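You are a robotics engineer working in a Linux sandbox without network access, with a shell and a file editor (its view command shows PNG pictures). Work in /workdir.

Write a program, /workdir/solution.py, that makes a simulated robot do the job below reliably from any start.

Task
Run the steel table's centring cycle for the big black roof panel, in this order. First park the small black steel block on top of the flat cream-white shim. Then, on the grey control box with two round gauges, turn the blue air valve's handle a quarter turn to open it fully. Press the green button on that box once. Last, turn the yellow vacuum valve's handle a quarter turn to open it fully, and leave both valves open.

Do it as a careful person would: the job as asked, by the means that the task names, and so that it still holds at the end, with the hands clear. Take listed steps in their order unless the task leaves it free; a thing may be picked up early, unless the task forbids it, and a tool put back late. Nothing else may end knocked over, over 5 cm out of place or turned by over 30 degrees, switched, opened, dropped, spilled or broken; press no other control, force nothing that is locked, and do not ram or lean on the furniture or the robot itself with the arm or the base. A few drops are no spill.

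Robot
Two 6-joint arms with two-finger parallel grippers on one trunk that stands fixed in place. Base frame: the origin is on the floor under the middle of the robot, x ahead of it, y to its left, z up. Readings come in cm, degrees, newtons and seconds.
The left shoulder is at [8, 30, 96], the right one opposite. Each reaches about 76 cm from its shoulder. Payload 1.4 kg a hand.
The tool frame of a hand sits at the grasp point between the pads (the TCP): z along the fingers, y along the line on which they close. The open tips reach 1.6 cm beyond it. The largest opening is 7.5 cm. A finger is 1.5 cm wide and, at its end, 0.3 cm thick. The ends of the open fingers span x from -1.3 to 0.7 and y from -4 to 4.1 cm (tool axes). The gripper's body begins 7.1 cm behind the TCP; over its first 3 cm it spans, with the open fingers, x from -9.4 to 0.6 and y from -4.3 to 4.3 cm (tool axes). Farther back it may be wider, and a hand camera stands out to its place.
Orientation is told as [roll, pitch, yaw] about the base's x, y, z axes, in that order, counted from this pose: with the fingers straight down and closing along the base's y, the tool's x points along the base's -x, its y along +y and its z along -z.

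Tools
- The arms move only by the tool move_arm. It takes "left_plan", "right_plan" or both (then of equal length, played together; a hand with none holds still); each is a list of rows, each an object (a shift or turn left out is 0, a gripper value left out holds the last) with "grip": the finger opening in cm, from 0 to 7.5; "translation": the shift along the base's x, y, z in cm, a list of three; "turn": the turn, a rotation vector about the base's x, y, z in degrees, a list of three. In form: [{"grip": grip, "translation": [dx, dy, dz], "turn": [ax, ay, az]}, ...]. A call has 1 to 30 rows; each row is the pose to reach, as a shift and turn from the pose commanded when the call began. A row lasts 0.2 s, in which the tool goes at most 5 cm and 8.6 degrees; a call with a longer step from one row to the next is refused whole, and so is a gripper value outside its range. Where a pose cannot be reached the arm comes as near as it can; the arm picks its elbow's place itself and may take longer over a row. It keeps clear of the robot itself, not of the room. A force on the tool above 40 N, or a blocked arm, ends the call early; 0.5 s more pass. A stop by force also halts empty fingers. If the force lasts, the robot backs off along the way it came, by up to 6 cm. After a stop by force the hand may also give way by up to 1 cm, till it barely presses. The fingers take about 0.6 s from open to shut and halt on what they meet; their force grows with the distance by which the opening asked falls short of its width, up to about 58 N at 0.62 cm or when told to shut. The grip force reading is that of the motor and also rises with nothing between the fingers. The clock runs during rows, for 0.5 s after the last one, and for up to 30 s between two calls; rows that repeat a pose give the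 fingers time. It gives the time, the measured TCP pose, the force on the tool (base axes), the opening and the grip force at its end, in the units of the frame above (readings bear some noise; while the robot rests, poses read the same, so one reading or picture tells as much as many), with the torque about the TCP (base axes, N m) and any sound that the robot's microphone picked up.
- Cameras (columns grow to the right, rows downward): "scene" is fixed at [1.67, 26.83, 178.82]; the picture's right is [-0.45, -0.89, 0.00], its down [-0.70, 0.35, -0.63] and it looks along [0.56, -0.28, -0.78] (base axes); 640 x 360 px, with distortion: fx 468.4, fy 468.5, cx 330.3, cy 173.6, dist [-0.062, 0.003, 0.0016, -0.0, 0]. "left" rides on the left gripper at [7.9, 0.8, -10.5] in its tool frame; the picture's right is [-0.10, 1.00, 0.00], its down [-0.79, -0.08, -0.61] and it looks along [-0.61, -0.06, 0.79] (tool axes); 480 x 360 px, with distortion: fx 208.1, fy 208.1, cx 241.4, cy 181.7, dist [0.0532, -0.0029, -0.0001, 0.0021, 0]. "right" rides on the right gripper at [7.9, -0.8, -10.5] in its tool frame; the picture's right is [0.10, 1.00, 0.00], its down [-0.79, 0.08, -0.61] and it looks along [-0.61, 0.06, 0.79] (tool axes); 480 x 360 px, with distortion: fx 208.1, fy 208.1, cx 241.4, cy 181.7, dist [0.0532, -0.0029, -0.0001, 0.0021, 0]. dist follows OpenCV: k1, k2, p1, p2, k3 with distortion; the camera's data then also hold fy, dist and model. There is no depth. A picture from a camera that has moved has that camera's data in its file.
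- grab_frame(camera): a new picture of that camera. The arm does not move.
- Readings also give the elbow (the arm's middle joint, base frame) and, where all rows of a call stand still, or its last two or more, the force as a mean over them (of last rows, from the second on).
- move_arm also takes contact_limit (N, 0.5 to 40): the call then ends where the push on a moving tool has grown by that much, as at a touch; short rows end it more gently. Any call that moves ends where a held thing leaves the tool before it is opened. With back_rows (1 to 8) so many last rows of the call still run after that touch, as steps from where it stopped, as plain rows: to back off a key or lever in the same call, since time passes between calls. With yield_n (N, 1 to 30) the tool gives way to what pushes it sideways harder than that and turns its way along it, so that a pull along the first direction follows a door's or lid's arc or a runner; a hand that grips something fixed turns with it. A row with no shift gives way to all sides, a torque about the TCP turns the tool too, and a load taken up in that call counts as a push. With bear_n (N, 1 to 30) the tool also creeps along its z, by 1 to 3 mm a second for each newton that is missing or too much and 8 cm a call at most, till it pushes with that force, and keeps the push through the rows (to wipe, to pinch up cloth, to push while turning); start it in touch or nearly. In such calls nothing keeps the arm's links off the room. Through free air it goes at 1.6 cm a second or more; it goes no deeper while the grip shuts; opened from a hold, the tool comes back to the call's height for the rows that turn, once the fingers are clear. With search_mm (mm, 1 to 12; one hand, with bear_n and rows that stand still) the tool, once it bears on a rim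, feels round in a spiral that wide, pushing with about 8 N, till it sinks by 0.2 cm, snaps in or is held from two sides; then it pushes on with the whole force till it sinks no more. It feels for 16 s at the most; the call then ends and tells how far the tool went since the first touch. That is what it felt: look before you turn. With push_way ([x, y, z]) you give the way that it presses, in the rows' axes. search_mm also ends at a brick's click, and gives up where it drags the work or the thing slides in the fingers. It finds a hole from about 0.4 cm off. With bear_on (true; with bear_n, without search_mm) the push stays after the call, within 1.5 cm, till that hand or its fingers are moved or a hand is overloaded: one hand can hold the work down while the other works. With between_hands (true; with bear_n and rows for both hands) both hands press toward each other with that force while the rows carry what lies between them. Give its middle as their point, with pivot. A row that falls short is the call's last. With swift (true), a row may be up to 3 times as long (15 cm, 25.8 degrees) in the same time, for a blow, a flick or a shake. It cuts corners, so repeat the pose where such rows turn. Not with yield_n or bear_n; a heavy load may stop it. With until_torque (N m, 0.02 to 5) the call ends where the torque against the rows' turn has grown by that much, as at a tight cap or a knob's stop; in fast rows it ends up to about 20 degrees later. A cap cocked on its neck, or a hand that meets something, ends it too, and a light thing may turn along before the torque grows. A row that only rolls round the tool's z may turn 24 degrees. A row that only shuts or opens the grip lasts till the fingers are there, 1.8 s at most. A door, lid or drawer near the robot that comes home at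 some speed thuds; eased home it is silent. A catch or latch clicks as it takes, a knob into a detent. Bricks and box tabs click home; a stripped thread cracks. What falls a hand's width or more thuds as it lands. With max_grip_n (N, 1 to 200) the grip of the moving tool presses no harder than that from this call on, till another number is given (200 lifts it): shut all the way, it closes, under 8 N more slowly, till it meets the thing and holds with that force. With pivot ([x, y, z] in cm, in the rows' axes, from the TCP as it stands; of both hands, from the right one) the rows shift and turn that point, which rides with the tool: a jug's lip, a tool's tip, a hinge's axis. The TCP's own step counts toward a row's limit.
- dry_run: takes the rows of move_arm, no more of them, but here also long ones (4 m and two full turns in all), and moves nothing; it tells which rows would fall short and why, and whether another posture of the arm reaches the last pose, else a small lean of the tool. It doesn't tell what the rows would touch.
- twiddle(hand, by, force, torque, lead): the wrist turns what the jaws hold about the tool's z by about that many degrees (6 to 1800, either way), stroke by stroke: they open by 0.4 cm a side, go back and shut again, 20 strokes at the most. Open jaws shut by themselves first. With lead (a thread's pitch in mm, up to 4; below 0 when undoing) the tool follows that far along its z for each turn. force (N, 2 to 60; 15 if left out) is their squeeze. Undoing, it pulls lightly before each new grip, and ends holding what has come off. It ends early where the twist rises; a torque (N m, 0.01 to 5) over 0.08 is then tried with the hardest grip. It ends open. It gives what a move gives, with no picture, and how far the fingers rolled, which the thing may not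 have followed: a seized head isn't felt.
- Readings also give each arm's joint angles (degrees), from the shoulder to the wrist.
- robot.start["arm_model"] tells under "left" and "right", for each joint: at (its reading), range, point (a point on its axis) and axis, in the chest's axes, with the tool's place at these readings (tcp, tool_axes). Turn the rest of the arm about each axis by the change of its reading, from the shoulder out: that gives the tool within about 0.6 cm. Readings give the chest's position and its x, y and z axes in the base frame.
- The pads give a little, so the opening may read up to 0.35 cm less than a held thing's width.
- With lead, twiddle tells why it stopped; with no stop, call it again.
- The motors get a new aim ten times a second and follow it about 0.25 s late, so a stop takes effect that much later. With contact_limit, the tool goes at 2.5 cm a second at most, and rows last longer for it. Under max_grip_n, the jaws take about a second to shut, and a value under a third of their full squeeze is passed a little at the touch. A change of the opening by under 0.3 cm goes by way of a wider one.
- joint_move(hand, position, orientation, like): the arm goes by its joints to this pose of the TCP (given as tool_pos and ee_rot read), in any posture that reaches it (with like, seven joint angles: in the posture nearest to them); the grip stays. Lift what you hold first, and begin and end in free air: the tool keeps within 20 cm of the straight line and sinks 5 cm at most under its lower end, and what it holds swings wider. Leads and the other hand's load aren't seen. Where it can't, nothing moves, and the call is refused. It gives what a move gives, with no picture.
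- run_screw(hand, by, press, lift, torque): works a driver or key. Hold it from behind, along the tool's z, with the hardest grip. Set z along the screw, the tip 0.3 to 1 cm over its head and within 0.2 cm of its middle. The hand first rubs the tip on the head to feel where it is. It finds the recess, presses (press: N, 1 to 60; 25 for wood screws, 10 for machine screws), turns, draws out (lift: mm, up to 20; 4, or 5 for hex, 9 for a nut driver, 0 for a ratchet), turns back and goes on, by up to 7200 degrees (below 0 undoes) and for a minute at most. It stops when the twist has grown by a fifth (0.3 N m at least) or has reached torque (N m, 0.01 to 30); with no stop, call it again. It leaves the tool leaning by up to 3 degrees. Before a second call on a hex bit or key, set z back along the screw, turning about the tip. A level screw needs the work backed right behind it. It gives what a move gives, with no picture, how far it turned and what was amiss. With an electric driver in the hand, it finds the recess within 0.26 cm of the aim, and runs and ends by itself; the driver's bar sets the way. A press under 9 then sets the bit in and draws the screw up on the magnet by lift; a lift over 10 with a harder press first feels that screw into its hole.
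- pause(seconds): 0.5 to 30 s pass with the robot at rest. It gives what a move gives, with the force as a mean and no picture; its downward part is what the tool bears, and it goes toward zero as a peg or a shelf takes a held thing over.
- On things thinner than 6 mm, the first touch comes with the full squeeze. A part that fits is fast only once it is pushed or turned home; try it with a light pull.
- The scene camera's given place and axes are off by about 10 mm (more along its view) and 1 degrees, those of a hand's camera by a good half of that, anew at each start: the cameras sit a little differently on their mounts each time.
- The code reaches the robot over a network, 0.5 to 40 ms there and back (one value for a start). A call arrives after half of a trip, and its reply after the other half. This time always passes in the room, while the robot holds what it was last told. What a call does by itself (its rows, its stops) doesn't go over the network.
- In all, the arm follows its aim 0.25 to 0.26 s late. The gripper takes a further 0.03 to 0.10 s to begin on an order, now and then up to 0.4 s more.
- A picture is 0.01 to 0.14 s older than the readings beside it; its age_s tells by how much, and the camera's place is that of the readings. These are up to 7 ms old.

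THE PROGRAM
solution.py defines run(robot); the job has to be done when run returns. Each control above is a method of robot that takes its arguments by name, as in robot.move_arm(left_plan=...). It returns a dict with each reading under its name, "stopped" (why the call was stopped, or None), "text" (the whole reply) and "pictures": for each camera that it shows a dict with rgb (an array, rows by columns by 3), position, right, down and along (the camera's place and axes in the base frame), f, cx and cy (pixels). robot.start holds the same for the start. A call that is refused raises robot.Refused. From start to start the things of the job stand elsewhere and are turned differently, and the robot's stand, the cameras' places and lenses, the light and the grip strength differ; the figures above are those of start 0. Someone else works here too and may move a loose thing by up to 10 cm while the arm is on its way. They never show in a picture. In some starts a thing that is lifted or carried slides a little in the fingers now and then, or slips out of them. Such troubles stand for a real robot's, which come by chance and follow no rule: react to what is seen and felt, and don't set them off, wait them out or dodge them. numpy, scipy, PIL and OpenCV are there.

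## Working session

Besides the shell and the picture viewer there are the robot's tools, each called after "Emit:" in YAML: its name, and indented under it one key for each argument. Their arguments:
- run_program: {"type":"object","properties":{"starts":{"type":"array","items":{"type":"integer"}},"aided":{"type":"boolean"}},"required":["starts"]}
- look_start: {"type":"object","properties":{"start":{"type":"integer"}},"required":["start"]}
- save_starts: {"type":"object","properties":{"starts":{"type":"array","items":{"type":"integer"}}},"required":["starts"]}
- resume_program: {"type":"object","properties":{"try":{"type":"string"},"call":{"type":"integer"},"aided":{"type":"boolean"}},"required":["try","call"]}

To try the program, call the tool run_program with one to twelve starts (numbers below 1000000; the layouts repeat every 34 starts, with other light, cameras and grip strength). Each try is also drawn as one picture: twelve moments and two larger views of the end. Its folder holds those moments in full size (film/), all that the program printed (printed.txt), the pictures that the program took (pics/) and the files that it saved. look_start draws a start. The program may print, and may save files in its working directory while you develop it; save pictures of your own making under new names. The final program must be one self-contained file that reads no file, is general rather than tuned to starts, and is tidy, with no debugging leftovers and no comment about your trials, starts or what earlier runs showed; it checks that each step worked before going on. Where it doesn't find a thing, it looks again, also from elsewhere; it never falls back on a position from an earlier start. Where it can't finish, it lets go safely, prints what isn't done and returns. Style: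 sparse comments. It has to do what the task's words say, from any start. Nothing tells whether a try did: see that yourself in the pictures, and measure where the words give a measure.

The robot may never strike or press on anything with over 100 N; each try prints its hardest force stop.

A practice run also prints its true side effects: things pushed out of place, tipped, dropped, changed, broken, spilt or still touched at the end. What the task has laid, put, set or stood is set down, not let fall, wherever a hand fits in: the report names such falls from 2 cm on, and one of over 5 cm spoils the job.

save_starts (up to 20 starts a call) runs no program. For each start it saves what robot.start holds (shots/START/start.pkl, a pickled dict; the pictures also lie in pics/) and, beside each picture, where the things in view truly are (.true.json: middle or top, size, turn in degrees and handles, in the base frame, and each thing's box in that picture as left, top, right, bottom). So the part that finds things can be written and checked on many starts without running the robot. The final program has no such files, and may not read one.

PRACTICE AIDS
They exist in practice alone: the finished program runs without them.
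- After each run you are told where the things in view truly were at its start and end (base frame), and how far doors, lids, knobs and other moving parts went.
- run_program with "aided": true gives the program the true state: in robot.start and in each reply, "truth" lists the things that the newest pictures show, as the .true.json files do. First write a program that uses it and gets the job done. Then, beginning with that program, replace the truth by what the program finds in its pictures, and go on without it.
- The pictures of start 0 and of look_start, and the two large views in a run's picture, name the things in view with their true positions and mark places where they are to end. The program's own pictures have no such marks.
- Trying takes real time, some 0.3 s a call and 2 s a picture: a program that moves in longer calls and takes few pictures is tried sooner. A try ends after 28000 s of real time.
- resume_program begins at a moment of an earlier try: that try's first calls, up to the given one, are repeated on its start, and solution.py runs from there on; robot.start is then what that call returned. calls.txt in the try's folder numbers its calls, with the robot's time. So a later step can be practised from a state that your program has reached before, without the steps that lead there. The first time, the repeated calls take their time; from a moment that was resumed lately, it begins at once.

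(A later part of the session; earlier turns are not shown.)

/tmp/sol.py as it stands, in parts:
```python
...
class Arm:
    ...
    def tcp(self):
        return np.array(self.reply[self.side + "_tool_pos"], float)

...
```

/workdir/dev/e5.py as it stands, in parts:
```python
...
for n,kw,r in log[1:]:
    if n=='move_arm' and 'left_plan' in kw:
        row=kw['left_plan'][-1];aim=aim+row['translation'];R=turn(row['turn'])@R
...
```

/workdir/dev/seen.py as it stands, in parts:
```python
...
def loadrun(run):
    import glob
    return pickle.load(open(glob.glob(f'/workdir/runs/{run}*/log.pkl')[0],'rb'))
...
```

```bash
cd /workdir && cat src/f_job.py dev/spy.py dev/build.sh dev/seen.py
```

```text
# The job. Loose things are remembered in the box's frame, which every camera can see.

SURE, LIKELY = 0.55, 0.42
CARRY_HEIGHT = 3.0
BOX_MIDDLE = np.array([-4.0, -4.5, 8.0])


class Job:
    def __init__(self, robot):
        self.robot = robot
        self.arms = [Arm(robot, side) for side in ("left", "right")]
        self.poses, self.clutter = {}, []
        self.angles = np.zeros(2)
        self.box = self.carrier = None

    def use(self, arm):
        for other in self.arms:
            if other is not arm and other is not self.carrier:
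                other.withdraw()
        return arm

    def by_distance(self, point):
        return sorted(self.arms, key=lambda arm: span(arm.box.outer(point) - arm.base))

    def scene(self):
        """A new scene view and the box's pose in it, or None."""
        view = View(self.robot.grab_frame(camera="scene")["pictures"]["scene"])
        found = find_box(view)
        if found:
            view.lean, view.lean_doubt, view.height_doubt = found.lean, 0.2, 0.3
            return view, found.pose

    # Finding things

    def box_views(self):
        yield View(self.robot.start["pictures"]["scene"])
        yield View(self.robot.grab_frame(camera="scene")["pictures"]["scene"])
        for way, arm in itertools.product((0, -35, 35), self.arms):
            yield self.use(arm).overlook(arm.base + 56 * towards(way), height=26)

    def locate_box(self):
        for arm in self.arms:
            arm.go(arm.rest_stance(), grip=WIDE_OPEN)
        found = next(filter(None, map(find_box, self.box_views())), None)
        if not found:
            raise Trouble("the control box was not found")
        for arm in self.arms:
            arm.box = Pose(np.r_[found.pose.place[:2], TABLE + 0.5], found.pose.yaw)
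        self.box = self.arms[0].box

    def learn_box(self, arm):
        """Ties an arm's readings to the box, which also tells how its hand truly leans."""
        for back, height in ((20, 22), (14, 27), (28, 20)):
            if not arm.knows_box:
                view = self.use(arm).overlook(arm.box.outer(BOX_MIDDLE), back, height)
                found = fit_box(view, arm.box, self.angles, (1.5, 0.7), slide=50)
                if found.support.mean() > 0.45:
                    arm.box, arm.lean, arm.knows_box = found.pose, found.lean, True

    def table_views(self):
        spots = [(-3, -34, 0), (-3, -22, 0), (-3, -50, 0)]
        for k, (spot, (back, height)) in enumerate(itertools.product(spots, ((18, 22), (10, 24)))):
            for arm in self.by_distance(spot)[:1 + (k > 0)]:
                if arm is not self.carrier and span(arm.box.outer(spot) - arm.base) < 72:
                    self.learn_box(arm)
                    yield self.use(arm).overlook(arm.box.outer(spot), back, height), arm.box
            if k % 2 == 0:
                self.use(None)
                yield from filter(None, [self.scene()])

    def survey(self, *things):
        """Looks from one place after another till each thing is seen well, or fairly well more than once."""
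        seen = {thing.name: [] for thing in things}
        for view, box in self.table_views():
            self.note_clutter(view, box)
            for thing in things:
                if thing.name in seen:
                    sightings = seen[thing.name]
                    for found in search_table(view, thing, box):
                        pose = box.inner_pose(found.pose)
                        backing = sum(max(support - 0.3, 0) for other, support in sightings if span(other.place - pose.place) < 2.5)
                        sightings.append((pose, found.support))
                        if found.support > LIKELY and found.support + backing > SURE:
                            self.poses[thing.name] = pose._replace(place=pose.place * [1, 1, 0])
                            del seen[thing.name]
                            break
            if not seen:
                return
        raise Trouble(" and ".join(seen) + " not found")

    def note_clutter(self, view, box):
        """Remembers brass parts on the table, to keep the fingers off them."""
        places = [box.inner(place) for place, area in view.patches("yellow", 0.22, box.place[2] + 0.9) if 0.5 < area < 9]
        places = [p for p in places if np.all(p[:2] > FREE_TABLE[0]) and np.all(p[:2] < FREE_TABLE[1] - [0, 3])]
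        if places:
            self.clutter = [Obstacle(place, 1.5, 1.7) for place in places]

    def sight(self, arm, thing, view):
        """Updates a thing's pose from a view, also if it has been moved; says whether it was seen."""
        known = arm.box.outer_pose(self.poses[thing.name])
        found = sight_near(view, thing, known.place, known.yaw)
        if found.support < SURE:
            found = max([found] + search_table(view, thing, arm.box, known.place), key=lambda fit: fit.support)
        if found.support < LIKELY:
            return False
        yaw = known.yaw + wrapped(found.pose.yaw - known.yaw, 180)
        self.poses[thing.name] = arm.box.inner_pose(Pose(found.pose.place, yaw))
        return True

    def pose_for(self, arm, thing):
        return arm.box.outer_pose(self.poses[thing.name])

    # Block onto shim

    def shim_top(self):
        shim = self.poses[SHIM.name]
        return shim._replace(place=shim.place + UP * SHIM.size[2])

    def relay_spot(self):
        """A free place on the table that both arms reach well."""
        taken = [self.poses[SHIM.name].place] + [obstacle.place for obstacle in self.clutter]
        spots = [np.array([x, y, 0.0]) for x in range(-10, 6, 2) for y in range(-60, -21, 2)]
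        spot = min(spots, key=lambda spot: max(span(arm.box.outer(spot) - arm.base) for arm in self.arms)
                   + 4 * sum(max(9 - span(spot - place), 0) for place in taken))
        return Pose(spot, 0.0)

    def plan(self):
        """The arm, hold and heading for the next pick, and whether that arm can go on to the shim."""
        block, shim = self.poses[BLOCK.name], self.poses[SHIM.name]
        around = self.clutter + [Obstacle(shim.place, 2.3, SHIM.size[2])] * int(span(block.place - shim.place) > 3)
        options = []
        for arm, (hold, cost) in itertools.product(self.arms, list(holds())):
            picking, heading = best_pick(arm, hold, arm.box.outer_pose(block), around)
            if picking < HOPELESS:
                direct = best_place(arm, hold, arm.box.outer_pose(self.shim_top()), self.clutter)[0]
                options.append((cost + picking + direct, arm, hold, heading, True))
                relay = self.relay_spot()
                if direct > 5 and span(relay.place - block.place) > 4:
                    placing = best_place(arm, hold, arm.box.outer_pose(relay), around, 0)[0]
                    options.append((cost + picking + placing + 7, arm, hold, heading, False))
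        best = min(options, key=lambda option: option[0], default=[HOPELESS])
        if best[0] >= HOPELESS:
            raise Trouble("the block or the shim is out of reach")
        return best[1:]

    def pick(self, arm, hold, heading):
        """Grips the block; returns the hold, or None if the block was not as planned."""
        planned = self.pose_for(arm, BLOCK)
        opening = room_for(hold._replace(yaw=(hold.yaw + wrapped(-heading - hold.yaw, 180) / 2)))

        def grasp():
            block = self.pose_for(arm, BLOCK)
            return holding(hold, block.place, block.yaw + heading)

        def in_place(view):
            if not self.sight(arm, BLOCK, view):
                self.survey(BLOCK)
                return False
            block = self.pose_for(arm, BLOCK)
            return span(block.place - planned.place) < 2.5 and abs(block.yaw - planned.yaw) < 12

        self.use(arm).travel(arm.above(grasp(), 7, 2), WIDE_OPEN)
        view = arm.look()
        self.note_clutter(view, arm.box)
        if not in_place(view):
            return None
        arm.go(arm.above(grasp(), 3.5, 0.5), grip=opening, pace=1.5, dwell=1)
        if not in_place(arm.look()):
            return None
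        arm.settle(arm.above(grasp(), 3.5).tcp, 0.25, 1.0)
        arm.shift_to(grasp(), pace=0.8)
        arm.settle(grasp().tcp, 0.25, 0.45)
        if arm.tcp[2] > grasp().tcp[2] + 0.8:
            return None
        arm.set_grip(0)
        self.carrier = arm
        if not self.holds_block(arm):
            raise Trouble("the fingers closed on nothing")
        foot = arm.true_axes.T @ (self.pose_for(arm, BLOCK).place - arm.tcp)
        return hold._replace(foot=foot * [1, 0, 1])

    def holds_block(self, arm):
        return 2.3 < arm.opening < 5.2

    def check_hold(self, arm, hold, view):
        """Measures how the block sits in the fingers now, and hides it in the view."""
        if not self.holds_block(arm):
            raise Trouble("the block slipped out")
        heading = bearing(arm.true_axes[:, 1]) - 90
        held = copy.copy(view)
        held.lean_doubt, held.height_doubt = 3.0, 1.0
        found = sight_near(held, BLOCK, arm.tcp + arm.true_axes @ hold.foot, heading + hold.yaw, tries=0)
        foot = (turn(found.lean) @ view.tool).T @ (found.pose.place - view.pivot)
        if found.support > 0.3 and np.linalg.norm(foot - hold.foot) < 2:
            hold = hold._replace(foot=foot * [1, 0, 1])
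        block = Pose(arm.tcp + arm.true_axes @ hold.foot, heading + hold.yaw)
        view.hide(view.project(block.outer(corners(BLOCK) * 1.05)))
        return hold

    def carry(self, arm, hold, direct):
        """Takes the block low over the table and sets it on the shim, else on a place between the arms."""
        start = Stance(arm.tcp, bearing(arm.true_axes[:, 1]) - 90, hold.tilt)
        arm.go(arm.above(start, CARRY_HEIGHT + 1), pace=1)
        for _ in range(4):
            target = arm.box.outer_pose(self.shim_top() if direct else self.relay_spot())
            cost, heading, extra = best_place(arm, hold, target, self.clutter, float(direct))
            if cost >= HOPELESS:
                if not direct:
                    break
                direct = False
                continue

            def over(rise, back=0.0):
                goal = arm.box.outer_pose(self.shim_top()) if direct else target
                return arm.above(holding(hold, goal.place, target.yaw + heading, extra), rise, back)

            for rise, back in ((CARRY_HEIGHT - direct * SHIM.size[2], 2.5), (1.6, 0.0)):
                arm.shift_to(over(rise, back), pace=1.5)
                arm.settle(over(rise, back).tcp, 0.5, 0.6)
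                view = arm.look()
                hold = self.check_hold(arm, hold, view)
                if direct and not self.sight(arm, SHIM, view):
                    self.survey(SHIM)
                    break
                if direct and span(arm.box.outer(self.shim_top().place) - target.place) > 2:
                    break
            else:
                goal = arm.box.outer_pose(self.shim_top()) if direct else target
                self.set_down(arm, holding(hold, goal.place, target.yaw + heading, extra), room_for(hold))
                self.poses[BLOCK.name] = arm.box.inner_pose(Pose(goal.place, target.yaw + heading + hold.yaw))
                return direct
            arm.shift_to(arm.above(Stance(arm.tcp, target.yaw + heading, hold.tilt + extra), max(CARRY_HEIGHT - rise - 0.8, 0)))
        raise Trouble("no place to set the block down")

    def lower_to_touch(self, arm, depth):
        """Sinks till the hand stays behind its command by more than friction explains."""
        free, floor = arm.tcp[2] - arm.aim[2], arm.tcp[2] - depth
        while arm.tcp[2] - arm.aim[2] < free + 1.5 and arm.tcp[2] > floor:
            arm.move(arm.aim - 0.55 * UP, pace=0.3)

    def set_down(self, arm, stance, opening):
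        arm.shift_to(stance._replace(tcp=stance.tcp + 0.7 * UP), pace=0.5)
        arm.settle(np.r_[stance.tcp[:2], arm.tcp[2]], 0.15, 1.0)
        self.lower_to_touch(arm, 2.5)
        if not self.holds_block(arm):
            raise Trouble("the block slipped out")
        self.let_go(arm, opening)
        arm.go(arm.above(stance, 4), pace=1)
        arm.go(arm.above(stance, 7, 2), grip=WIDE_OPEN, dwell=1)

    def let_go(self, arm, opening):
        arm.move(arm.aim + 0.5 * UP, grip=opening, dwell=3)
        self.carrier = None

    def recover(self):
        """Empties the hand without letting the block fall."""
        arm = self.carrier
        if arm:
            arm.move(arm.aim)
            if self.holds_block(arm):
                arm.move(arm.aim - 0.6 * UP, pace=0.3)
                self.lower_to_touch(arm, 6)
            self.let_go(arm, min(max(arm.opening + 1.5, 4.5), WIDE_OPEN))
        for arm in self.arms:
            arm.rise()

    def parked(self, arm):
        """Whether the block is seen standing well within the shim."""
        view = arm.look()
        if not self.sight(arm, BLOCK, view):
            self.survey(BLOCK)
            return False
        offset = self.poses[SHIM.name].inner(self.poses[BLOCK.name].place)
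        return abs(offset[0]) < 1.0 and abs(offset[1]) < 0.7

    def park_block(self):
        self.survey(BLOCK, SHIM)
        trouble = "the block would not stay on the shim"
        for _ in range(10):
            arm, hold, heading, direct = self.plan()
            if not arm.knows_box:
                self.learn_box(arm)
                arm, hold, heading, direct = self.plan()
            try:
                hold = self.pick(arm, hold, heading)
                if hold and self.carry(arm, hold, direct) and self.parked(arm):
                    return
            except Trouble as error:
                trouble = error
                self.recover()
                self.survey(BLOCK)
        raise Trouble(trouble)

    # The control box

    def box_arm(self):
        arm = self.by_distance(BOX_MIDDLE)[0]
        self.learn_box(arm)
        return self.use(arm)

    def sight_box(self, arm):
        view = arm.look()
        view.lean_doubt = 1.0
        found = fit_box(view, arm.box, self.angles, (0.8, 0.2))
        if np.sort(found.support)[-3:].mean() < 0.5:
            return None
        arm.box, arm.lean = found.pose, found.lean
        self.angles = np.where(found.support[:2] > 0.45, found.angles, self.angles)
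        return found

    def read_handle(self, arm, valve):
        for back, height in ((9, 8), (5, 11), (14, 12)):
            middle = arm.box.outer(BOX_MIDDLE)
            arm.travel(arm.above(Stance(middle, bearing(middle - arm.base), 38), height, back), 0)
            found = self.sight_box(arm)
            if found and found.support[valve.index] > 0.45:
                return self.angles[valve.index]
        raise Trouble(f"the {valve.name} cannot be seen")

    def push_handle(self, arm, valve):
        """Sweeps the shut fingers round the valve till the handle meets its stop."""
        cost, heading, tilt = best_push(arm, valve)
        if cost >= HOPELESS:
            raise Trouble(f"the {valve.name} is out of reach")

        def at(angle, height=PUSH_HEIGHT):
            return pushing(arm, valve, angle, height, heading, tilt)

        def swept():
            edge = arm.box.inner(arm.tcp + hand_axes(heading, tilt) @ FRONT_EDGE) - [0, valve.y, 0]
            return bearing(-edge)

        handle = Pose(np.array([0, valve.y, 0]), self.angles[valve.index])
        solid = np.array([[-5.4, -0.7, 0], [1.0, 0.7, 9.8]])
        first = handle.yaw - next((a for a in range(35, 70, 5) if gap_to(
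            handle.inner(hand_points(arm, at(handle.yaw - a), 0)), solid) > 0.9), 70)
        arm.travel(arm.above(at(first), 4.2), 0)
        self.sight_box(arm)
        arm.settle(arm.above(at(first), 4.2).tcp, 0.4, 1.0)
        arm.shift_to(at(first), pace=1)
        arm.settle(at(first).tcp, 0.35, 0.45)
        stalls, angle = 0, swept()
        for _ in range(30):
            miss = at(angle + (14 if angle < 62 else 9)).tcp - arm.tcp
            miss[2] *= 0.3 * (abs(miss[2]) > 0.5)
            arm.move(arm.aim + miss, pace=0.5)
            gain, angle = swept() - angle, swept()
            stalls = stalls + 1 if gain < 2 and angle > 65 else 0
            if stalls == 2 or angle > 100 or span(arm.aim - arm.tcp) > 4.5:
                break
        self.angles[valve.index] = min(angle + 10, 90)
        arm.go(at(angle - 22), pace=0.8)
        arm.go(arm.above(at(angle - 22), 4.5), pace=1.5)
        return stalls == 2

    def open_valve(self, valve):
        arm = self.box_arm()
        self.read_handle(arm, valve)
        for _ in range(4):
            try:
                at_stop = self.push_handle(arm, valve)
            except Trouble:
                at_stop = False
            if self.read_handle(arm, valve) > (85 if at_stop else 88):
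                return
        raise Trouble(f"the {valve.name} stands at {self.angles[valve.index]:.0f} degrees")

    def press_button(self):
        arm = self.box_arm()
        heading = bearing(arm.box.outer(GREEN_BUTTON) - arm.base)

        def at(rise, tilt):
            return Stance(arm.box.outer(GREEN_BUTTON) + rise * UP - hand_axes(heading, tilt) @ TIP, heading, tilt)

        tilt = min(range(25, 51, 5), key=lambda tilt: reach_cost(arm, at(3, tilt)) + 0.02 * tilt)
        for _ in range(3):
            arm.travel(arm.above(at(0, tilt), 3.5), 0)
            self.sight_box(arm)
            arm.shift_to(at(1.2, tilt), pace=1)
            self.sight_box(arm)
            arm.settle(np.r_[at(0, tilt).tcp[:2], arm.tcp[2]], 0.2, 1.0)
            arm.sounds, free = "", arm.tcp[2] - arm.aim[2]
            arm.shift_to(at(-0.7, tilt), pace=0.3)
            while "click" not in arm.sounds and arm.tcp[2] - arm.aim[2] < free + 2.5 and arm.tcp[2] > at(-1.5, tilt).tcp[2]:
                arm.move(arm.aim - 0.5 * UP, pace=0.3)
            arm.move(arm.aim - 0.4 * UP, pace=0.3)
            arm.go(arm.above(at(0, tilt), 4), pace=1.5)
            if "click" in arm.sounds:
                self.robot.pause(seconds=4)
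                return
        raise Trouble("the green button did not click")


def run(robot):
    job = Job(robot)
    steps = [("find the control box", job.locate_box),
             ("park the block on the shim", job.park_block),
             ("open the air valve", lambda: job.open_valve(AIR)),
             ("press the green button", job.press_button),
             ("open the vacuum valve", lambda: job.open_valve(VACUUM))]
    for k, (_, step) in enumerate(steps):
        try:
            step()
        except (Trouble, robot.Refused) as error:
            print(f"Not done ({error}): " + "; ".join(name for name, _ in steps[k:]))
            break
    else:
        print("Done: the block is on the shim, the green button was pressed and both valves are open.")
    try:
        job.recover()
        job.use(None)
    except (Trouble, robot.Refused) as error:
        print(f"The hands could not be withdrawn: {error}")


import pickle as _pickle, time as _time, traceback as _tb
_LOG=[];_TXT=[];_SEEN=[];_TRUTH={}
def _say(*a): _TXT.append(' '.join(str(x) for x in a))
class _Spy:
    def __init__(s, robot):
        s._r = robot; s.start = robot.start; s.Refused = robot.Refused; _LOG.append(('start', {}, robot.start))
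    def __getattr__(s, name):
        def call(**kw):
            r = getattr(s._r, name)(**kw)
            _LOG.append((name, kw, dict(r)))
            for t in r.get('truth',[]):
                k=t['name']+str(t.get('pivot','')) if 'needle' in t['name'] else t['name']
                val=t['now'] if 'now' in t else (t['centre'],t['yaw'],t.get('tilt'))
                if _TRUTH.get(k)!=val: _say('      TRUTH',k,val);_TRUTH[k]=val
            return r
        return call
def _wrap(cls,name,show):
    f=getattr(cls,name)
    def g(self,*a,**k):
        if cls is Job: _say('>',name,*[getattr(x,'side',None) or getattr(x,'name','') for x in a])
        try: r=f(self,*a,**k)
        except Trouble as e: _say('! ',name,e);raise
        if show: _say(show(self,r,*a))
        return r
    setattr(cls,name,g)
_wrap(Arm,'move',lambda s,r,*a:f"   #{len(_LOG)-1} {s.side[0]} t{s.reply['clock']:.0f} pos{s.tcp} lag{s.aim-s.tcp} rot{turn_vector(s.aim_axes@s.axes.T).round(1)} sl{s.slack(s.tcp,s.axes):.1f} o{s.opening} F{s.reply[s.side+'_force']} {s.reply.get('heard') or ''}")
for _n in 'survey pick carry set_down recover push_handle press_button'.split(): _wrap(Job,_n,lambda s,r,*a,_n=_n:f'< {_n} {r}')
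_wrap(Job,'plan',lambda s,r:f'< plan {r[0].side} {r[1:]} clutter {[o.place for o in s.clutter]}')
_wrap(Job,'check_hold',lambda s,r,*a:f'< hold {a[1].foot} -> {r.foot}')
_wrap(Job,'parked',lambda s,r,*a:f"< parked {r} {s.poses['shim'].inner(s.poses['block'].place)}")
def _see(name):
    f=globals()[name]
    def g(view,*a,**k):
        r=f(view,*a,**k)
        v=copy.copy(view);v.channels=v.tints=v.grey=None;v.hidden=view.hidden.copy()
        _SEEN.append((name,len(_LOG)-1,dict(v.__dict__),[tuple(x) if isinstance(x,Pose) else getattr(x,'name',x) for x in a],k,(tuple(r.pose),r.lean,r.angles,r.support)))
        _say('     see',len(_SEEN)-1,getattr(a[0],'name','box'),r.pose.place,f'{r.pose.yaw:.1f}','lean',r.lean,r.angles,np.round(r.support,2))
        return r
    globals()[name]=g
_see('sight_near');_see('fit_box')
_run = run
def run(robot):
    np.set_printoptions(precision=2, suppress=True, linewidth=250, legacy='1.25')
    try:
        _run(_Spy(robot))
    except Exception:
        print(_tb.format_exc()[-900:])
    finally:
        _pickle.dump((_LOG,_SEEN), open('log.pkl', 'wb'));open('trace.txt','w').write('\n'.join(_TXT)+'\n')
cd /workdir; cat src/[a-z]_*.py > solution.py; [ "$1" = clean ] || cat dev/spy.py >> solution.py; python3 -c "import ast;ast.parse(open('solution.py').read())"
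import sys;sys.path[:0]=['/workdir/dev']
from load import *
import sol
def rebuild(d):
    v=View(d['lens'])
    for k,x in d.items():
        if k not in('channels','tints','grey'): setattr(v,k,x)
    return v
def loadrun(run):
    import glob
    return pickle.load(open(glob.glob(f'/workdir/runs/{run}*/log.pkl')[0],'rb'))
def show(e,text='',out=320):
    name,call,d,a,k,r=e;v=rebuild(d);f=Sighting(Pose(*r[0]),*r[1:])
    if name=='fit_box':
        im=(255*(v.lens['rgb'][...,::-1]/255.)**.6).astype(np.uint8).copy()
        for p,c in box_parts(*f.angles):
            u=v.project(f.pose.outer(p),f.lean)
            for q in outline(u)[0]@u: cv2.circle(im,(int(q[0]*8),int(q[1]*8)),4,(0,0,255),-1,shift=3)
        im=cv2.resize(im[:360,60:420],(out,out));cv2.putText(im,text,(2,12),0,.42,(0,255,255));return im
    return crop(v,BLOCK if a[0]=='block' else SHIM,[f],out=out,text=f'{text} {a[0]} {f.support:.2f}')
if __name__=='__main__':
    ims=[]
    for spec in sys.argv[1:]:
        run,ks=spec.split(':');L,S=loadrun(run)
        ims+=[show(S[int(k)],f'{run[:3]}/{k}') for k in ks.split(',')]
    sheet(ims,6)
```

Emit:
run_program:
  starts: [10,13,27,30,28,31]
  aided: true

```text
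start 10: the program ran to its end; ended at 567 s after 220 calls; force stops 0; side effects: none; picture: runs/009_start10/film.png
truly, at the start (base frame, cm): setting block middle [61.6, -16.0, 91.2], turned -161.0 degrees; nylon shim middle [62.5, 8.7, 90.4], turned 72.0 degrees; air valve middle [63.6, 28.5, 98.7], turned to 0.0 degrees (shut 0.0, open 90.0); green centre button middle [54.5, 30.0, 96.9], slid to -0.0 (shut 0.0, open 0.4); vacuum valve middle [63.6, 19.0, 98.7], turned to 0.0 degrees (shut 0.0, open 90.0); red release button middle [54.5, 25.0, 96.9], slid to -0.0 (shut 0.0, open 0.4); white feed button middle [54.5, 20.0, 96.9], slid to -0.0 (shut 0.0, open 0.4); brass air union middle [67.0, -11.0, 90.9], turned 0.0 degrees
truly, at the end (base frame, cm): setting block middle [63.5, 9.8, 91.8], turned -161.0 degrees; nylon shim middle [61.0, 8.9, 90.4], turned 94.0 degrees; air valve middle [63.6, 28.5, 98.7], turned to 0.0 degrees (shut 0.0, open 90.0); green centre button middle [54.5, 30.0, 96.9], slid to -0.0 (shut 0.0, open 0.4); vacuum valve middle [63.6, 19.0, 98.7], turned to 0.1 degrees (shut 0.0, open 90.0); red release button middle [54.5, 25.0, 96.9], slid to -0.0 (shut 0.0, open 0.4); white feed button middle [54.5, 20.0, 96.9], slid to -0.0 (shut 0.0, open 0.4); gauge needle middle [72.4, 29.6, 98.0], turned to 0.0 degrees (shut 0.0, open 270.0); brass air union middle [67.0, -11.0, 90.9], turned 0.0 degrees
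truly, parts that move: air valve turns from 0 (shut) to 90 (open) degrees: 0 at the start, 0 to 0 on the way, 0 at the end; green centre button slides from 0 (shut) to 4 (open) mm: -0 at the start, -0 to -0 on the way, -0 at the end; vacuum valve turns from 0 (shut) to 90 (open) degrees: 0 at the start, 0 to 0.1 on the way, 0.1 at the end; red release button slides from 0 (shut) to 4 (open) mm: -0 at the start, -0 to -0 on the way, -0 at the end; white feed button slides from 0 (shut) to 4 (open) mm: -0 at the start, -0 to -0 on the way, -0 at the end; centring pusher slides from 0 (shut) to 45 (open) mm: 0 at the start, 0 to 0 on the way, 0 at the end; gauge needle turns from 0 (shut) to 270 (open) degrees: 0 at the start, 0 to 0 on the way, 0 at the end; gauge needle turns from 0 (shut) to 270 (open) degrees: 0 at the start, 0 to 0 on the way, 0 at the end
Not done (no place to set the block down): park the block on the shim; open the air valve; press the green button; open the vacuum valve

start 13: the program ran to its end; ended at 77 s after 44 calls; force stops 0; side effects: none; picture: runs/009_start13/film.png
truly, at the start (base frame, cm): setting block middle [66.5, -16.0, 91.2], turned 0.0 degrees; nylon shim middle [68.5, -6.6, 90.4], turned 145.0 degrees; air valve middle [63.6, 28.5, 98.7], turned to 0.0 degrees (shut 0.0, open 90.0); green centre button middle [54.5, 30.0, 96.9], slid to -0.0 (shut 0.0, open 0.4); vacuum valve middle [63.6, 19.0, 98.7], turned to 0.0 degrees (shut 0.0, open 90.0); red release button middle [54.5, 25.0, 96.9], slid to -0.0 (shut 0.0, open 0.4); white feed button middle [54.5, 20.0, 96.9], slid to -0.0 (shut 0.0, open 0.4); brass air union middle [67.0, -20.3, 90.9], turned 0.0 degrees; gauge needle middle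 [72.4, 29.6, 98.0], turned to 0.0 degrees (shut 0.0, open 270.0); gauge needle middle [72.4, 18.6, 98.0], turned to 0.0 degrees (shut 0.0, open 270.0)
truly, at the end (base frame, cm): setting block middle [55.8, -0.2, 91.2], turned 31.0 degrees; nylon shim middle [68.5, -6.6, 90.4], turned 145.0 degrees; air valve middle [63.6, 28.5, 98.7], turned to 0.0 degrees (shut 0.0, open 90.0); green centre button middle [54.5, 30.0, 96.9], slid to -0.0 (shut 0.0, open 0.4); vacuum valve middle [63.6, 19.0, 98.7], turned to 0.0 degrees (shut 0.0, open 90.0); red release button middle [54.5, 25.0, 96.9], slid to -0.0 (shut 0.0, open 0.4); white feed button middle [54.5, 20.0, 96.9], slid to -0.0 (shut 0.0, open 0.4); brass air union middle [67.0, -20.3, 90.9], turned 0.0 degrees; gauge needle middle [72.4, 29.6, 98.0], turned to 0.0 degrees (shut 0.0, open 270.0); gauge needle middle [72.4, 18.6, 98.0], turned to 0.0 degrees (shut 0.0, open 270.0)
truly, parts that move: air valve turns from 0 (shut) to 90 (open) degrees: 0 at the start, 0 to 0 on the way, 0 at the end; green centre button slides from 0 (shut) to 4 (open) mm: -0 at the start, -0 to -0 on the way, -0 at the end; vacuum valve turns from 0 (shut) to 90 (open) degrees: 0 at the start, 0 to 0 on the way, 0 at the end; red release button slides from 0 (shut) to 4 (open) mm: -0 at the start, -0 to -0 on the way, -0 at the end; white feed button slides from 0 (shut) to 4 (open) mm: -0 at the start, -0 to -0 on the way, -0 at the end; gauge needle turns from 0 (shut) to 270 (open) degrees: 0 at the start, 0 to 0 on the way, 0 at the end; gauge needle turns from 0 (shut) to 270 (open) degrees: 0 at the start, 0 to 0 on the way, 0 at the end; centring pusher slides from 0 (shut) to 45 (open) mm: 0 at the start, 0 to 0 on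 the way, 0 at the end
Not done (the block or the shim is out of reach): park the block on the shim; open the air valve; press the green button; open the vacuum valve

start 27: the program ran to its end; ended at 77 s after 39 calls; force stops 0; side effects: none; picture: runs/009_start27/film.png
truly, at the start (base frame, cm): setting block middle [64.0, -18.0, 91.2], turned -101.0 degrees; nylon shim middle [63.6, 3.4, 90.4], turned -14.0 degrees; air valve middle [58.6, 23.5, 98.7], turned to 0.0 degrees (shut 0.0, open 90.0); green centre button middle [49.5, 25.0, 96.9], slid to -0.0 (shut 0.0, open 0.4); vacuum valve middle [58.6, 14.0, 98.7], turned to 0.0 degrees (shut 0.0, open 90.0); red release button middle [49.5, 20.0, 96.9], slid to -0.0 (shut 0.0, open 0.4); white feed button middle [49.5, 15.0, 96.9], slid to -0.0 (shut 0.0, open 0.4); centring pusher middle [79.7, -32.3, 94.3], slid to 0.0 (shut 0.0, open 4.5); brass air union middle [78.2, -8.0, 90.9], turned 0.0 degrees
truly, at the end (base frame, cm): setting block middle [65.4, 4.3, 92.0], turned -56.0 degrees; nylon shim middle [64.0, 3.6, 90.4], turned -14.0 degrees; air valve middle [58.6, 23.5, 98.7], turned to 0.0 degrees (shut 0.0, open 90.0); green centre button middle [49.5, 25.0, 96.9], slid to -0.0 (shut 0.0, open 0.4); vacuum valve middle [58.6, 14.0, 98.7], turned to 0.0 degrees (shut 0.0, open 90.0); red release button middle [49.5, 20.0, 96.9], slid to -0.0 (shut 0.0, open 0.4); white feed button middle [49.5, 15.0, 96.9], slid to -0.0 (shut 0.0, open 0.4)
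truly, parts that move: air valve turns from 0 (shut) to 90 (open) degrees: 0 at the start, 0 to 0 on the way, 0 at the end; green centre button slides from 0 (shut) to 4 (open) mm: -0 at the start, -0 to -0 on the way, -0 at the end; vacuum valve turns from 0 (shut) to 90 (open) degrees: 0 at the start, 0 to 0 on the way, 0 at the end; red release button slides from 0 (shut) to 4 (open) mm: -0 at the start, -0 to -0 on the way, -0 at the end; white feed button slides from 0 (shut) to 4 (open) mm: -0 at the start, -0 to -0 on the way, -0 at the end; centring pusher slides from 0 (shut) to 45 (open) mm: 0 at the start, 0 to 0 on the way, 0 at the end; gauge needle turns from 0 (shut) to 270 (open) degrees: 0 at the start, 0 to 0 on the way, 0 at the end
Not done (the block or the shim is out of reach): park the block on the shim; open the air valve; press the green button; open the vacuum valve

start 30: the program ran to its end; ended at 96 s after 29 calls; force stops 0; side effects: none; picture: runs/009_start30/film.png
truly, at the start (base frame, cm): setting block middle [65.6, 0.1, 91.2], turned 176.0 degrees; nylon shim middle [57.5, 0.4, 90.4], turned -97.0 degrees; air valve middle [63.6, 23.5, 98.7], turned to 0.0 degrees (shut 0.0, open 90.0); green centre button middle [54.5, 25.0, 96.9], slid to -0.0 (shut 0.0, open 0.4); vacuum valve middle [63.6, 14.0, 98.7], turned to 0.0 degrees (shut 0.0, open 90.0); red release button middle [54.5, 20.0, 96.9], slid to -0.0 (shut 0.0, open 0.4); white feed button middle [54.5, 15.0, 96.9], slid to -0.0 (shut 0.0, open 0.4); brass air union middle [63.3, -8.0, 90.9], turned 0.0 degrees
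truly, at the end (base frame, cm): setting block middle [65.6, 0.1, 91.2], turned 176.0 degrees; nylon shim middle [58.9, 1.0, 90.4], turned -98.0 degrees; air valve middle [63.6, 23.5, 98.7], turned to 0.0 degrees (shut 0.0, open 90.0); green centre button middle [54.5, 25.0, 96.9], slid to -0.0 (shut 0.0, open 0.4); vacuum valve middle [63.6, 14.0, 98.7], turned to 0.0 degrees (shut 0.0, open 90.0); red release button middle [54.5, 20.0, 96.9], slid to -0.0 (shut 0.0, open 0.4); white feed button middle [54.5, 15.0, 96.9], slid to -0.0 (shut 0.0, open 0.4); brass air union middle [63.3, -8.0, 90.9], turned 0.0 degrees
truly, parts that move: air valve turns from 0 (shut) to 90 (open) degrees: 0 at the start, 0 to 0 on the way, 0 at the end; green centre button slides from 0 (shut) to 4 (open) mm: -0 at the start, -0 to -0 on the way, -0 at the end; vacuum valve turns from 0 (shut) to 90 (open) degrees: 0 at the start, 0 to 0 on the way, 0 at the end; red release button slides from 0 (shut) to 4 (open) mm: -0 at the start, -0 to -0 on the way, -0 at the end; white feed button slides from 0 (shut) to 4 (open) mm: -0 at the start, -0 to -0 on the way, -0 at the end; centring pusher slides from 0 (shut) to 45 (open) mm: 0 at the start, 0 to 0 on the way, 0 at the end; gauge needle turns from 0 (shut) to 270 (open) degrees: 0 at the start, 0 to 0 on the way, 0 at the end
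Not done (the block or the shim is out of reach): park the block on the shim; open the air valve; press the green button; open the vacuum valve

start 28: the program ran to its end; ended at 161 s after 109 calls; force stops 0; side effects: none; picture: runs/009_start28/film.png
truly, at the start (base frame, cm): setting block middle [35.2, -50.2, 91.2], turned -176.0 degrees; nylon shim middle [51.5, -38.5, 90.4], turned -160.0 degrees; air valve middle [65.2, -17.8, 98.7], turned to 0.0 degrees (shut 0.0, open 90.0); green centre button middle [59.8, -10.3, 96.9], slid to -0.0 (shut 0.0, open 0.4); vacuum valve middle [58.4, -24.5, 98.7], turned to 0.0 degrees (shut 0.0, open 90.0); brass air union middle [40.0, -47.7, 90.9], turned -45.0 degrees; centring pusher middle [40.6, -72.1, 94.3], slid to 0.0 (shut 0.0, open 4.5)
truly, at the end (base frame, cm): setting block middle [51.8, -38.4, 92.0], turned -162.0 degrees; nylon shim middle [51.7, -38.5, 90.4], turned -161.0 degrees; air valve middle [65.2, -20.4, 98.7], turned to 90.0 degrees (shut 0.0, open 90.0); green centre button middle [59.8, -10.3, 96.9], slid to -0.0 (shut 0.0, open 0.4); vacuum valve middle [58.4, -27.1, 98.7], turned to 90.0 degrees (shut 0.0, open 90.0); brass air union middle [40.0, -47.7, 90.9], turned -45.0 degrees; centring pusher middle [43.0, -74.5, 94.3], slid to 3.4 (shut 0.0, open 4.5)
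truly, parts that move: air valve turns from 0 (shut) to 90 (open) degrees: 0 at the start, 0 to 90 on the way, 90 at the end; green centre button slides from 0 (shut) to 4 (open) mm: -0 at the start, -0 to 3.9 on the way, -0 at the end; vacuum valve turns from 0 (shut) to 90 (open) degrees: 0 at the start, 0 to 90 on the way, 90 at the end; centring pusher slides from 0 (shut) to 45 (open) mm: 0 at the start, 0 to 34 on the way, 34 at the end; white feed button slides from 0 (shut) to 4 (open) mm: -0 at the start, -0 to -0 on the way, -0 at the end; red release button slides from 0 (shut) to 4 (open) mm: -0 at the start, -0 to -0 on the way, -0 at the end; gauge needle turns from 0 (shut) to 270 (open) degrees: 0 at the start, 0 to 247.5 on the way, 247.5 at the end; gauge needle turns from 0 (shut) to 270 (open) degrees: 0 at the start, 0 to 180 on the way, 180 at the end
Done: the block is on the shim, the green button was pressed and both valves are open.

start 31: the program ran to its end; ended at 466 s after 150 calls; force stops 0; side effects: none; picture: runs/009_start31/film.png
truly, at the start (base frame, cm): setting block middle [46.2, -39.1, 91.2], turned -133.0 degrees; nylon shim middle [52.9, -42.3, 90.4], turned -49.0 degrees; air valve middle [65.2, -17.8, 98.7], turned to 0.0 degrees (shut 0.0, open 90.0); green centre button middle [59.8, -10.3, 96.9], slid to -0.0 (shut 0.0, open 0.4); vacuum valve middle [58.4, -24.5, 98.7], turned to 0.0 degrees (shut 0.0, open 90.0); centring pusher middle [40.6, -72.1, 94.3], slid to 0.0 (shut 0.0, open 4.5); brass air union middle [57.2, -54.3, 90.9], turned -45.0 degrees
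truly, at the end (base frame, cm): setting block middle [60.5, -46.1, 91.2], turned -99.0 degrees; nylon shim middle [53.1, -42.2, 90.4], turned -50.0 degrees; air valve middle [65.2, -17.8, 98.7], turned to 0.0 degrees (shut 0.0, open 90.0); green centre button middle [59.8, -10.3, 96.9], slid to -0.0 (shut 0.0, open 0.4); vacuum valve middle [58.4, -24.5, 98.7], turned to 0.0 degrees (shut 0.0, open 90.0); centring pusher middle [40.6, -72.1, 94.3], slid to 0.0 (shut 0.0, open 4.5); brass air union middle [57.2, -54.3, 90.9], turned -45.0 degrees
truly, parts that move: air valve turns from 0 (shut) to 90 (open) degrees: 0 at the start, 0 to 0 on the way, 0 at the end; green centre button slides from 0 (shut) to 4 (open) mm: -0 at the start, -0 to -0 on the way, -0 at the end; vacuum valve turns from 0 (shut) to 90 (open) degrees: 0 at the start, 0 to 0 on the way, 0 at the end; centring pusher slides from 0 (shut) to 45 (open) mm: 0 at the start, 0 to 0 on the way, 0 at the end; white feed button slides from 0 (shut) to 4 (open) mm: -0 at the start, -0 to -0 on the way, -0 at the end; red release button slides from 0 (shut) to 4 (open) mm: -0 at the start, -0 to -0 on the way, -0 at the end; gauge needle turns from 0 (shut) to 270 (open) degrees: 0 at the start, 0 to 0 on the way, 0 at the end; gauge needle turns from 0 (shut) to 270 (open) degrees: 0 at the start, 0 to 0 on the way, 0 at the end
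Not done (no place to set the block down): park the block on the shim; open the air valve; press the green button; open the vacuum valve
```

```bash
cd /workdir && cat > dev/tr.sh <<'E'
sed -e 's/  */ /g; s/\[ /[/g; s/ F\[[^]]*\]//' /workdir/runs/$1*/trace.txt | cut -c1-${2:-170}
E
grep -n "TRUTH.*\(pusher\|green\|needle\)\|click\|press_button" runs/009_start28/trace.txt | sed -e 's/  */ /g' | cut -c1-200; echo; grep -n "TRUTH.*\(pusher\|green\|needle\)\|click\|press_button" runs/008_start0/trace.txt | sed -e 's/  */ /g' | cut -c1-200
```

```text
4: TRUTH green centre button -0.0
7: TRUTH centring pusher 0.0
16: TRUTH gauge needle[72.1, -24.0, 96.0] 0.0
83: TRUTH gauge needle[64.3, -31.8, 96.0] 0.0
125: TRUTH gauge needle[72.1, -24.0, 96.0] 49.2
128: TRUTH gauge needle[72.1, -24.0, 96.0] 186.8
131: TRUTH gauge needle[72.1, -24.0, 96.0] 225.4
134: TRUTH gauge needle[72.1, -24.0, 96.0] 239.4
136: TRUTH gauge needle[72.1, -24.0, 96.0] 244.5
138: TRUTH gauge needle[72.1, -24.0, 96.0] 246.4
140: TRUTH gauge needle[72.1, -24.0, 96.0] 247.3
142: TRUTH gauge needle[72.1, -24.0, 96.0] 247.4
145: TRUTH gauge needle[72.1, -24.0, 96.0] 247.5
150:> press_button
156: TRUTH green centre button 0.31
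157: #73 r t120 pos[ 60.17 -10.55 97.32] lag[-0.38 -0.02 -0.76] rot[-0.8 1.2 -0.2] sl6.0 o0.01 F[8.0, 3.2, 4.3] click, click
158: TRUTH green centre button 0.39
160: TRUTH green centre button -0.0
162:< press_button None
196: TRUTH gauge needle[64.3, -31.8, 96.0] 31.5
199: TRUTH gauge needle[64.3, -31.8, 96.0] 134.8
202: TRUTH gauge needle[64.3, -31.8, 96.0] 167.6
204: TRUTH gauge needle[64.3, -31.8, 96.0] 177.4
206: TRUTH gauge needle[64.3, -31.8, 96.0] 179.4
208: TRUTH gauge needle[64.3, -31.8, 96.0] 179.9
210: TRUTH gauge needle[64.3, -31.8, 96.0] 180.0
219: TRUTH centring pusher 3.4

4: TRUTH green centre button -0.0
9: TRUTH centring pusher 0.0
88: TRUTH gauge needle[68.0, 24.0, 96.0] 0.0
93: TRUTH gauge needle[68.0, 13.0, 96.0] 0.0
113: TRUTH gauge needle[68.0, 24.0, 96.0] 40.6
116: TRUTH gauge needle[68.0, 24.0, 96.0] 186.3
119: TRUTH gauge needle[68.0, 24.0, 96.0] 226.4
122: TRUTH gauge needle[68.0, 24.0, 96.0] 240.1
124: TRUTH gauge needle[68.0, 24.0, 96.0] 244.9
126: TRUTH gauge needle[68.0, 24.0, 96.0] 246.6
128: TRUTH gauge needle[68.0, 24.0, 96.0] 247.3
130: TRUTH gauge needle[68.0, 24.0, 96.0] 247.4
133: TRUTH gauge needle[68.0, 24.0, 96.0] 247.5
136:> press_button
142: TRUTH green centre button 0.35
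143: #68 l t117 pos[49.56 24.73 99.36] lag[-0.04 0.3 -0.44] rot[0.4 0.2 0.2] sl8.6 o0.0 F[3.0, -1.1, 3.7] click
144: TRUTH green centre button 0.4
146: TRUTH green centre button -0.0
148:< press_button None
```

View /workdir/runs/009_start28/film.png

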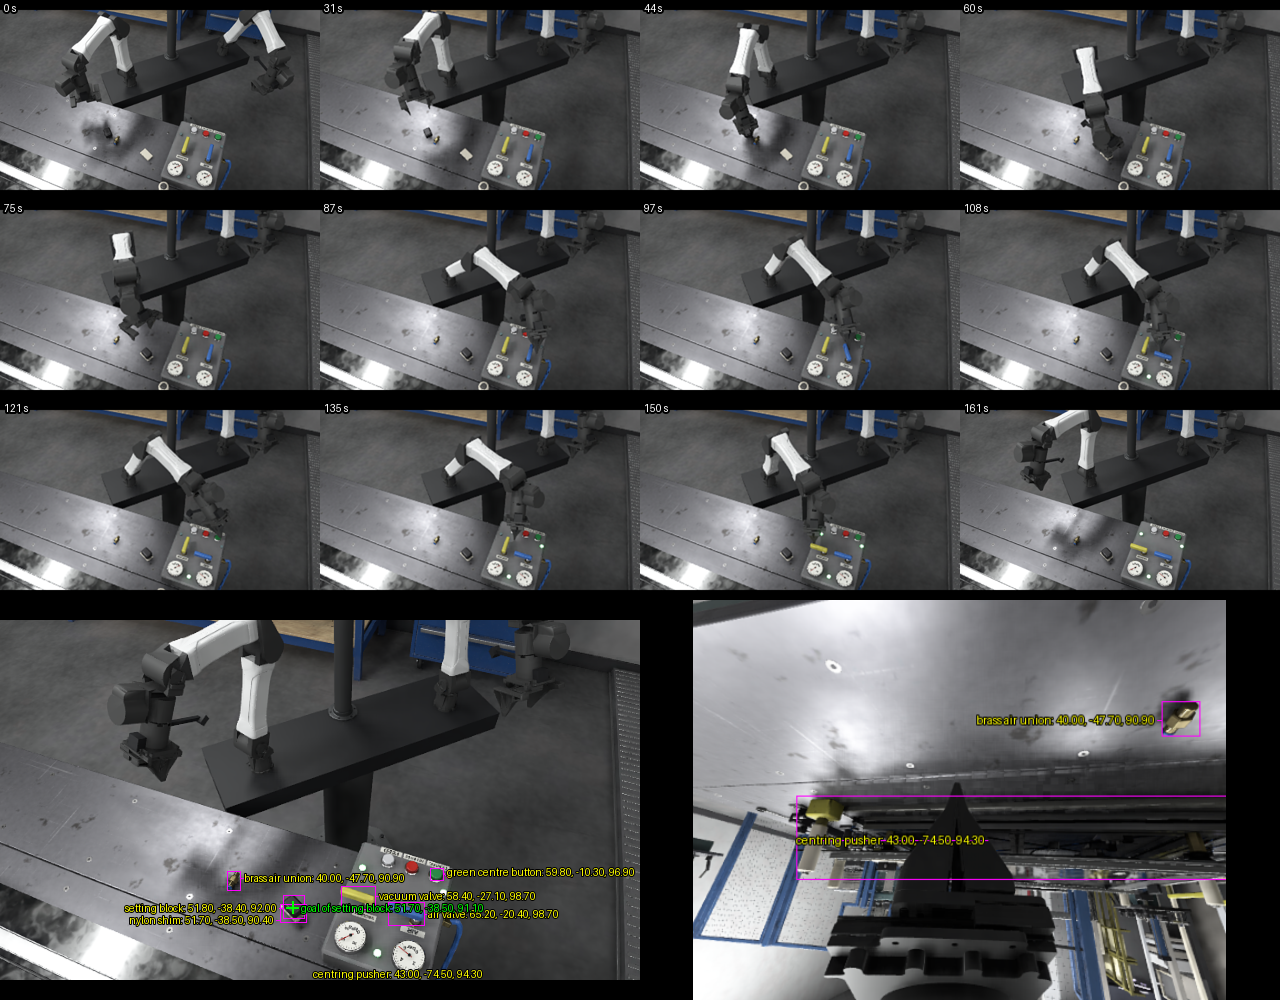

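```bash
cd /workdir && cat > /tmp/h.py <<'E'
import sys;sys.path[:0]=['/workdir/dev']
from seen import *
for run in sys.argv[1:]:
    L,S=loadrun(run)
    for k,(n,kw,r) in enumerate(L):
        if r.get('heard'):
            print(run,k,n,r['clock'],r['heard'],'|',r['text'][-400:].replace('\n',' ; '))
            for j in range(k-1,k+4):
                rr=L[j][2]; side='left' if 'left_plan' in kw else 'right'
                print('   ',j,L[j][0],rr['clock'],rr[side+'_tool_pos'],rr[side+'_force'],[(t['name'],t['now']) for t in rr.get('truth',[]) if 'now' in t and ('green' in t['name'] or 'push' in t['name'])])
    print([t for t in L[0][2]['truth'] if 'push' in t['name']])
E
python3 /tmp/h.py 008_start0 009_start28; cat runs/008_start0/printed.txt; ls runs/008_start0 runs/008_start0/film
```

```text
008_start0 68 move_arm 117.0 click | 2, -2.5] ; right_force: [1.8, -0.2, 0.6] ; right_torque: [-0.01, -0.05, 0.05] ; right_opening: 7.45 ; right_finger_force: 0.0 ; right_joint angles: [-2.3, -15.7, 0.0, 103.4, 65.0, 86.5, 0.2] ; right_elbow: [0.93, -30.06, 121.37] ; left joints allow a turn about the tool's z of: [120.0, -120.0] ; chest position: [-0.0, -0.01, 96.0] ; chest axes: [[1.0, 0.0, 0.0001], [0.0, 1.0, 0.0], [-0.0001, 0.0, 1.0]] ; heard: click
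Done: the block is on the shim, the green button was pressed and both valves are open.
runs/008_start0:
calls.txt
film
film.png
log.pkl
pics
printed.txt
solution.py
trace.txt

runs/008_start0/film:
00_0s.png
01_33s.png
02_39s.png
03_51s.png
04_69s.png
05_86s.png
06_91s.png
07_103s.png
08_115s.png
09_131s.png
10_139s.png
11_154s.pngTraceback (most recent call last):
  File "/tmp/h.py", line 10, in <module>
    print('   ',j,L[j][0],rr['clock'],rr[side+'_tool_pos'],rr[side+'_force'],[(t['name'],t['now']) for t in rr.get('truth',[]) if 'now' in t and ('green' in t['name'] or 'push' in t['name'])])
                          ~~^^^^^^^^^
KeyError: 'clock'
```

```bash
cd /workdir && cat > /tmp/h.py <<'E'
import sys;sys.path[:0]=['/workdir/dev']
from seen import *
for run in sys.argv[1:]:
    L,S=loadrun(run)
    for k,(n,kw,r) in enumerate(L):
        if r.get('heard'):
            print(run,k,n,r['clock'],r['heard'])
            for j in range(k-1,k+4):
                rr=L[j][2]; side='left' if 'left_plan' in kw else 'right'
                print('   ',j,L[j][0],rr.get('clock'),rr.get(side+'_tool_pos'),rr.get(side+'_force'),[(t['name'],t['now']) for t in rr.get('truth',[]) if 'now' in t and ('green' in t['name'] or 'push' in t['name'])])
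    print([(k,t['now']) for k,l in enumerate(L) for t in l[2].get('truth',[]) if 'push' in t['name']])
    print([t for t in L[0][2]['truth'] if 'push' in t['name']])
E
python3 /tmp/h.py 008_start0 009_start28
```

```text
008_start0 68 move_arm 117.0 click
    67 grab_frame None None None [('green centre button', -0.0)]
    68 move_arm 117.0 [49.56, 24.73, 99.36] [3.0, -1.1, 3.7] [('green centre button', 0.35)]
    69 move_arm 118.0 [49.53, 24.72, 99.3] [3.2, -1.1, 5.0] [('green centre button', 0.4)]
    70 move_arm 119.4 [49.3, 24.72, 103.56] [-7.0, 1.3, -4.6] [('green centre button', -0.0)]
    71 pause 123.9 [49.32, 24.71, 103.58] [-4.8, 0.8, -2.6] [('green centre button', -0.0)]
[(0, 0.0), (1, 0.0), (7, 0.0), (8, 0.0), (9, 0.0), (10, 0.0), (11, 0.0), (12, 0.0), (13, 0.0), (14, 0.0), (15, 0.0), (16, 0.0), (17, 0.0), (18, 0.0), (19, 0.0), (20, 0.0), (21, 0.0), (22, 0.0), (23, 0.0), (24, 0.0), (25, 0.0), (26, 0.0), (27, 0.0), (28, 0.0), (29, 0.0), (30, 0.0), (31, 0.0), (32, 0.0)]
[{'name': 'centring pusher', 'centre': [79.7, -32.3, 94.3], 'moves': 'slides', 'axis': [1.0, 0.0, 0.0], 'now': 0.0, 'shut_open': [0.0, 4.5]}]
009_start28 73 move_arm 119.8 click, click
    72 grab_frame None None None [('green centre button', -0.0)]
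    73 move_arm 119.8 [60.17, -10.55, 97.32] [8.0, 3.2, 4.3] [('green centre button', 0.31)]
    74 move_arm 120.7 [60.25, -10.48, 97.17] [-2.8, -1.2, 1.3] [('green centre button', 0.39)]
    75 move_arm 122.0 [59.68, -10.84, 100.98] [-4.9, -2.2, -3.2] [('green centre button', -0.0)]
    76 pause 126.5 [59.68, -10.81, 101.02] [-3.4, -1.8, -2.7] [('green centre button', -0.0)]
[(0, 0.0), (1, 0.0), (2, 0.0), (5, 0.0), (6, 0.0), (7, 0.0), (8, 0.0), (9, 0.0), (10, 0.0), (11, 0.0), (12, 0.0), (13, 0.0), (14, 0.0), (15, 0.0), (16, 0.0), (17, 0.0), (18, 0.0), (19, 0.0), (20, 0.0), (21, 0.0), (22, 0.0), (23, 0.0), (24, 0.0), (25, 0.0), (26, 0.0), (27, 0.0), (28, 0.0), (29, 0.0), (30, 0.0), (31, 0.0), (109, 3.4)]
[{'name': 'centring pusher', 'centre': [40.6, -72.1, 94.3], 'moves': 'slides', 'axis': [0.71, -0.71, 0.0], 'now': 0.0, 'shut_open': [0.0, 4.5]}]
```

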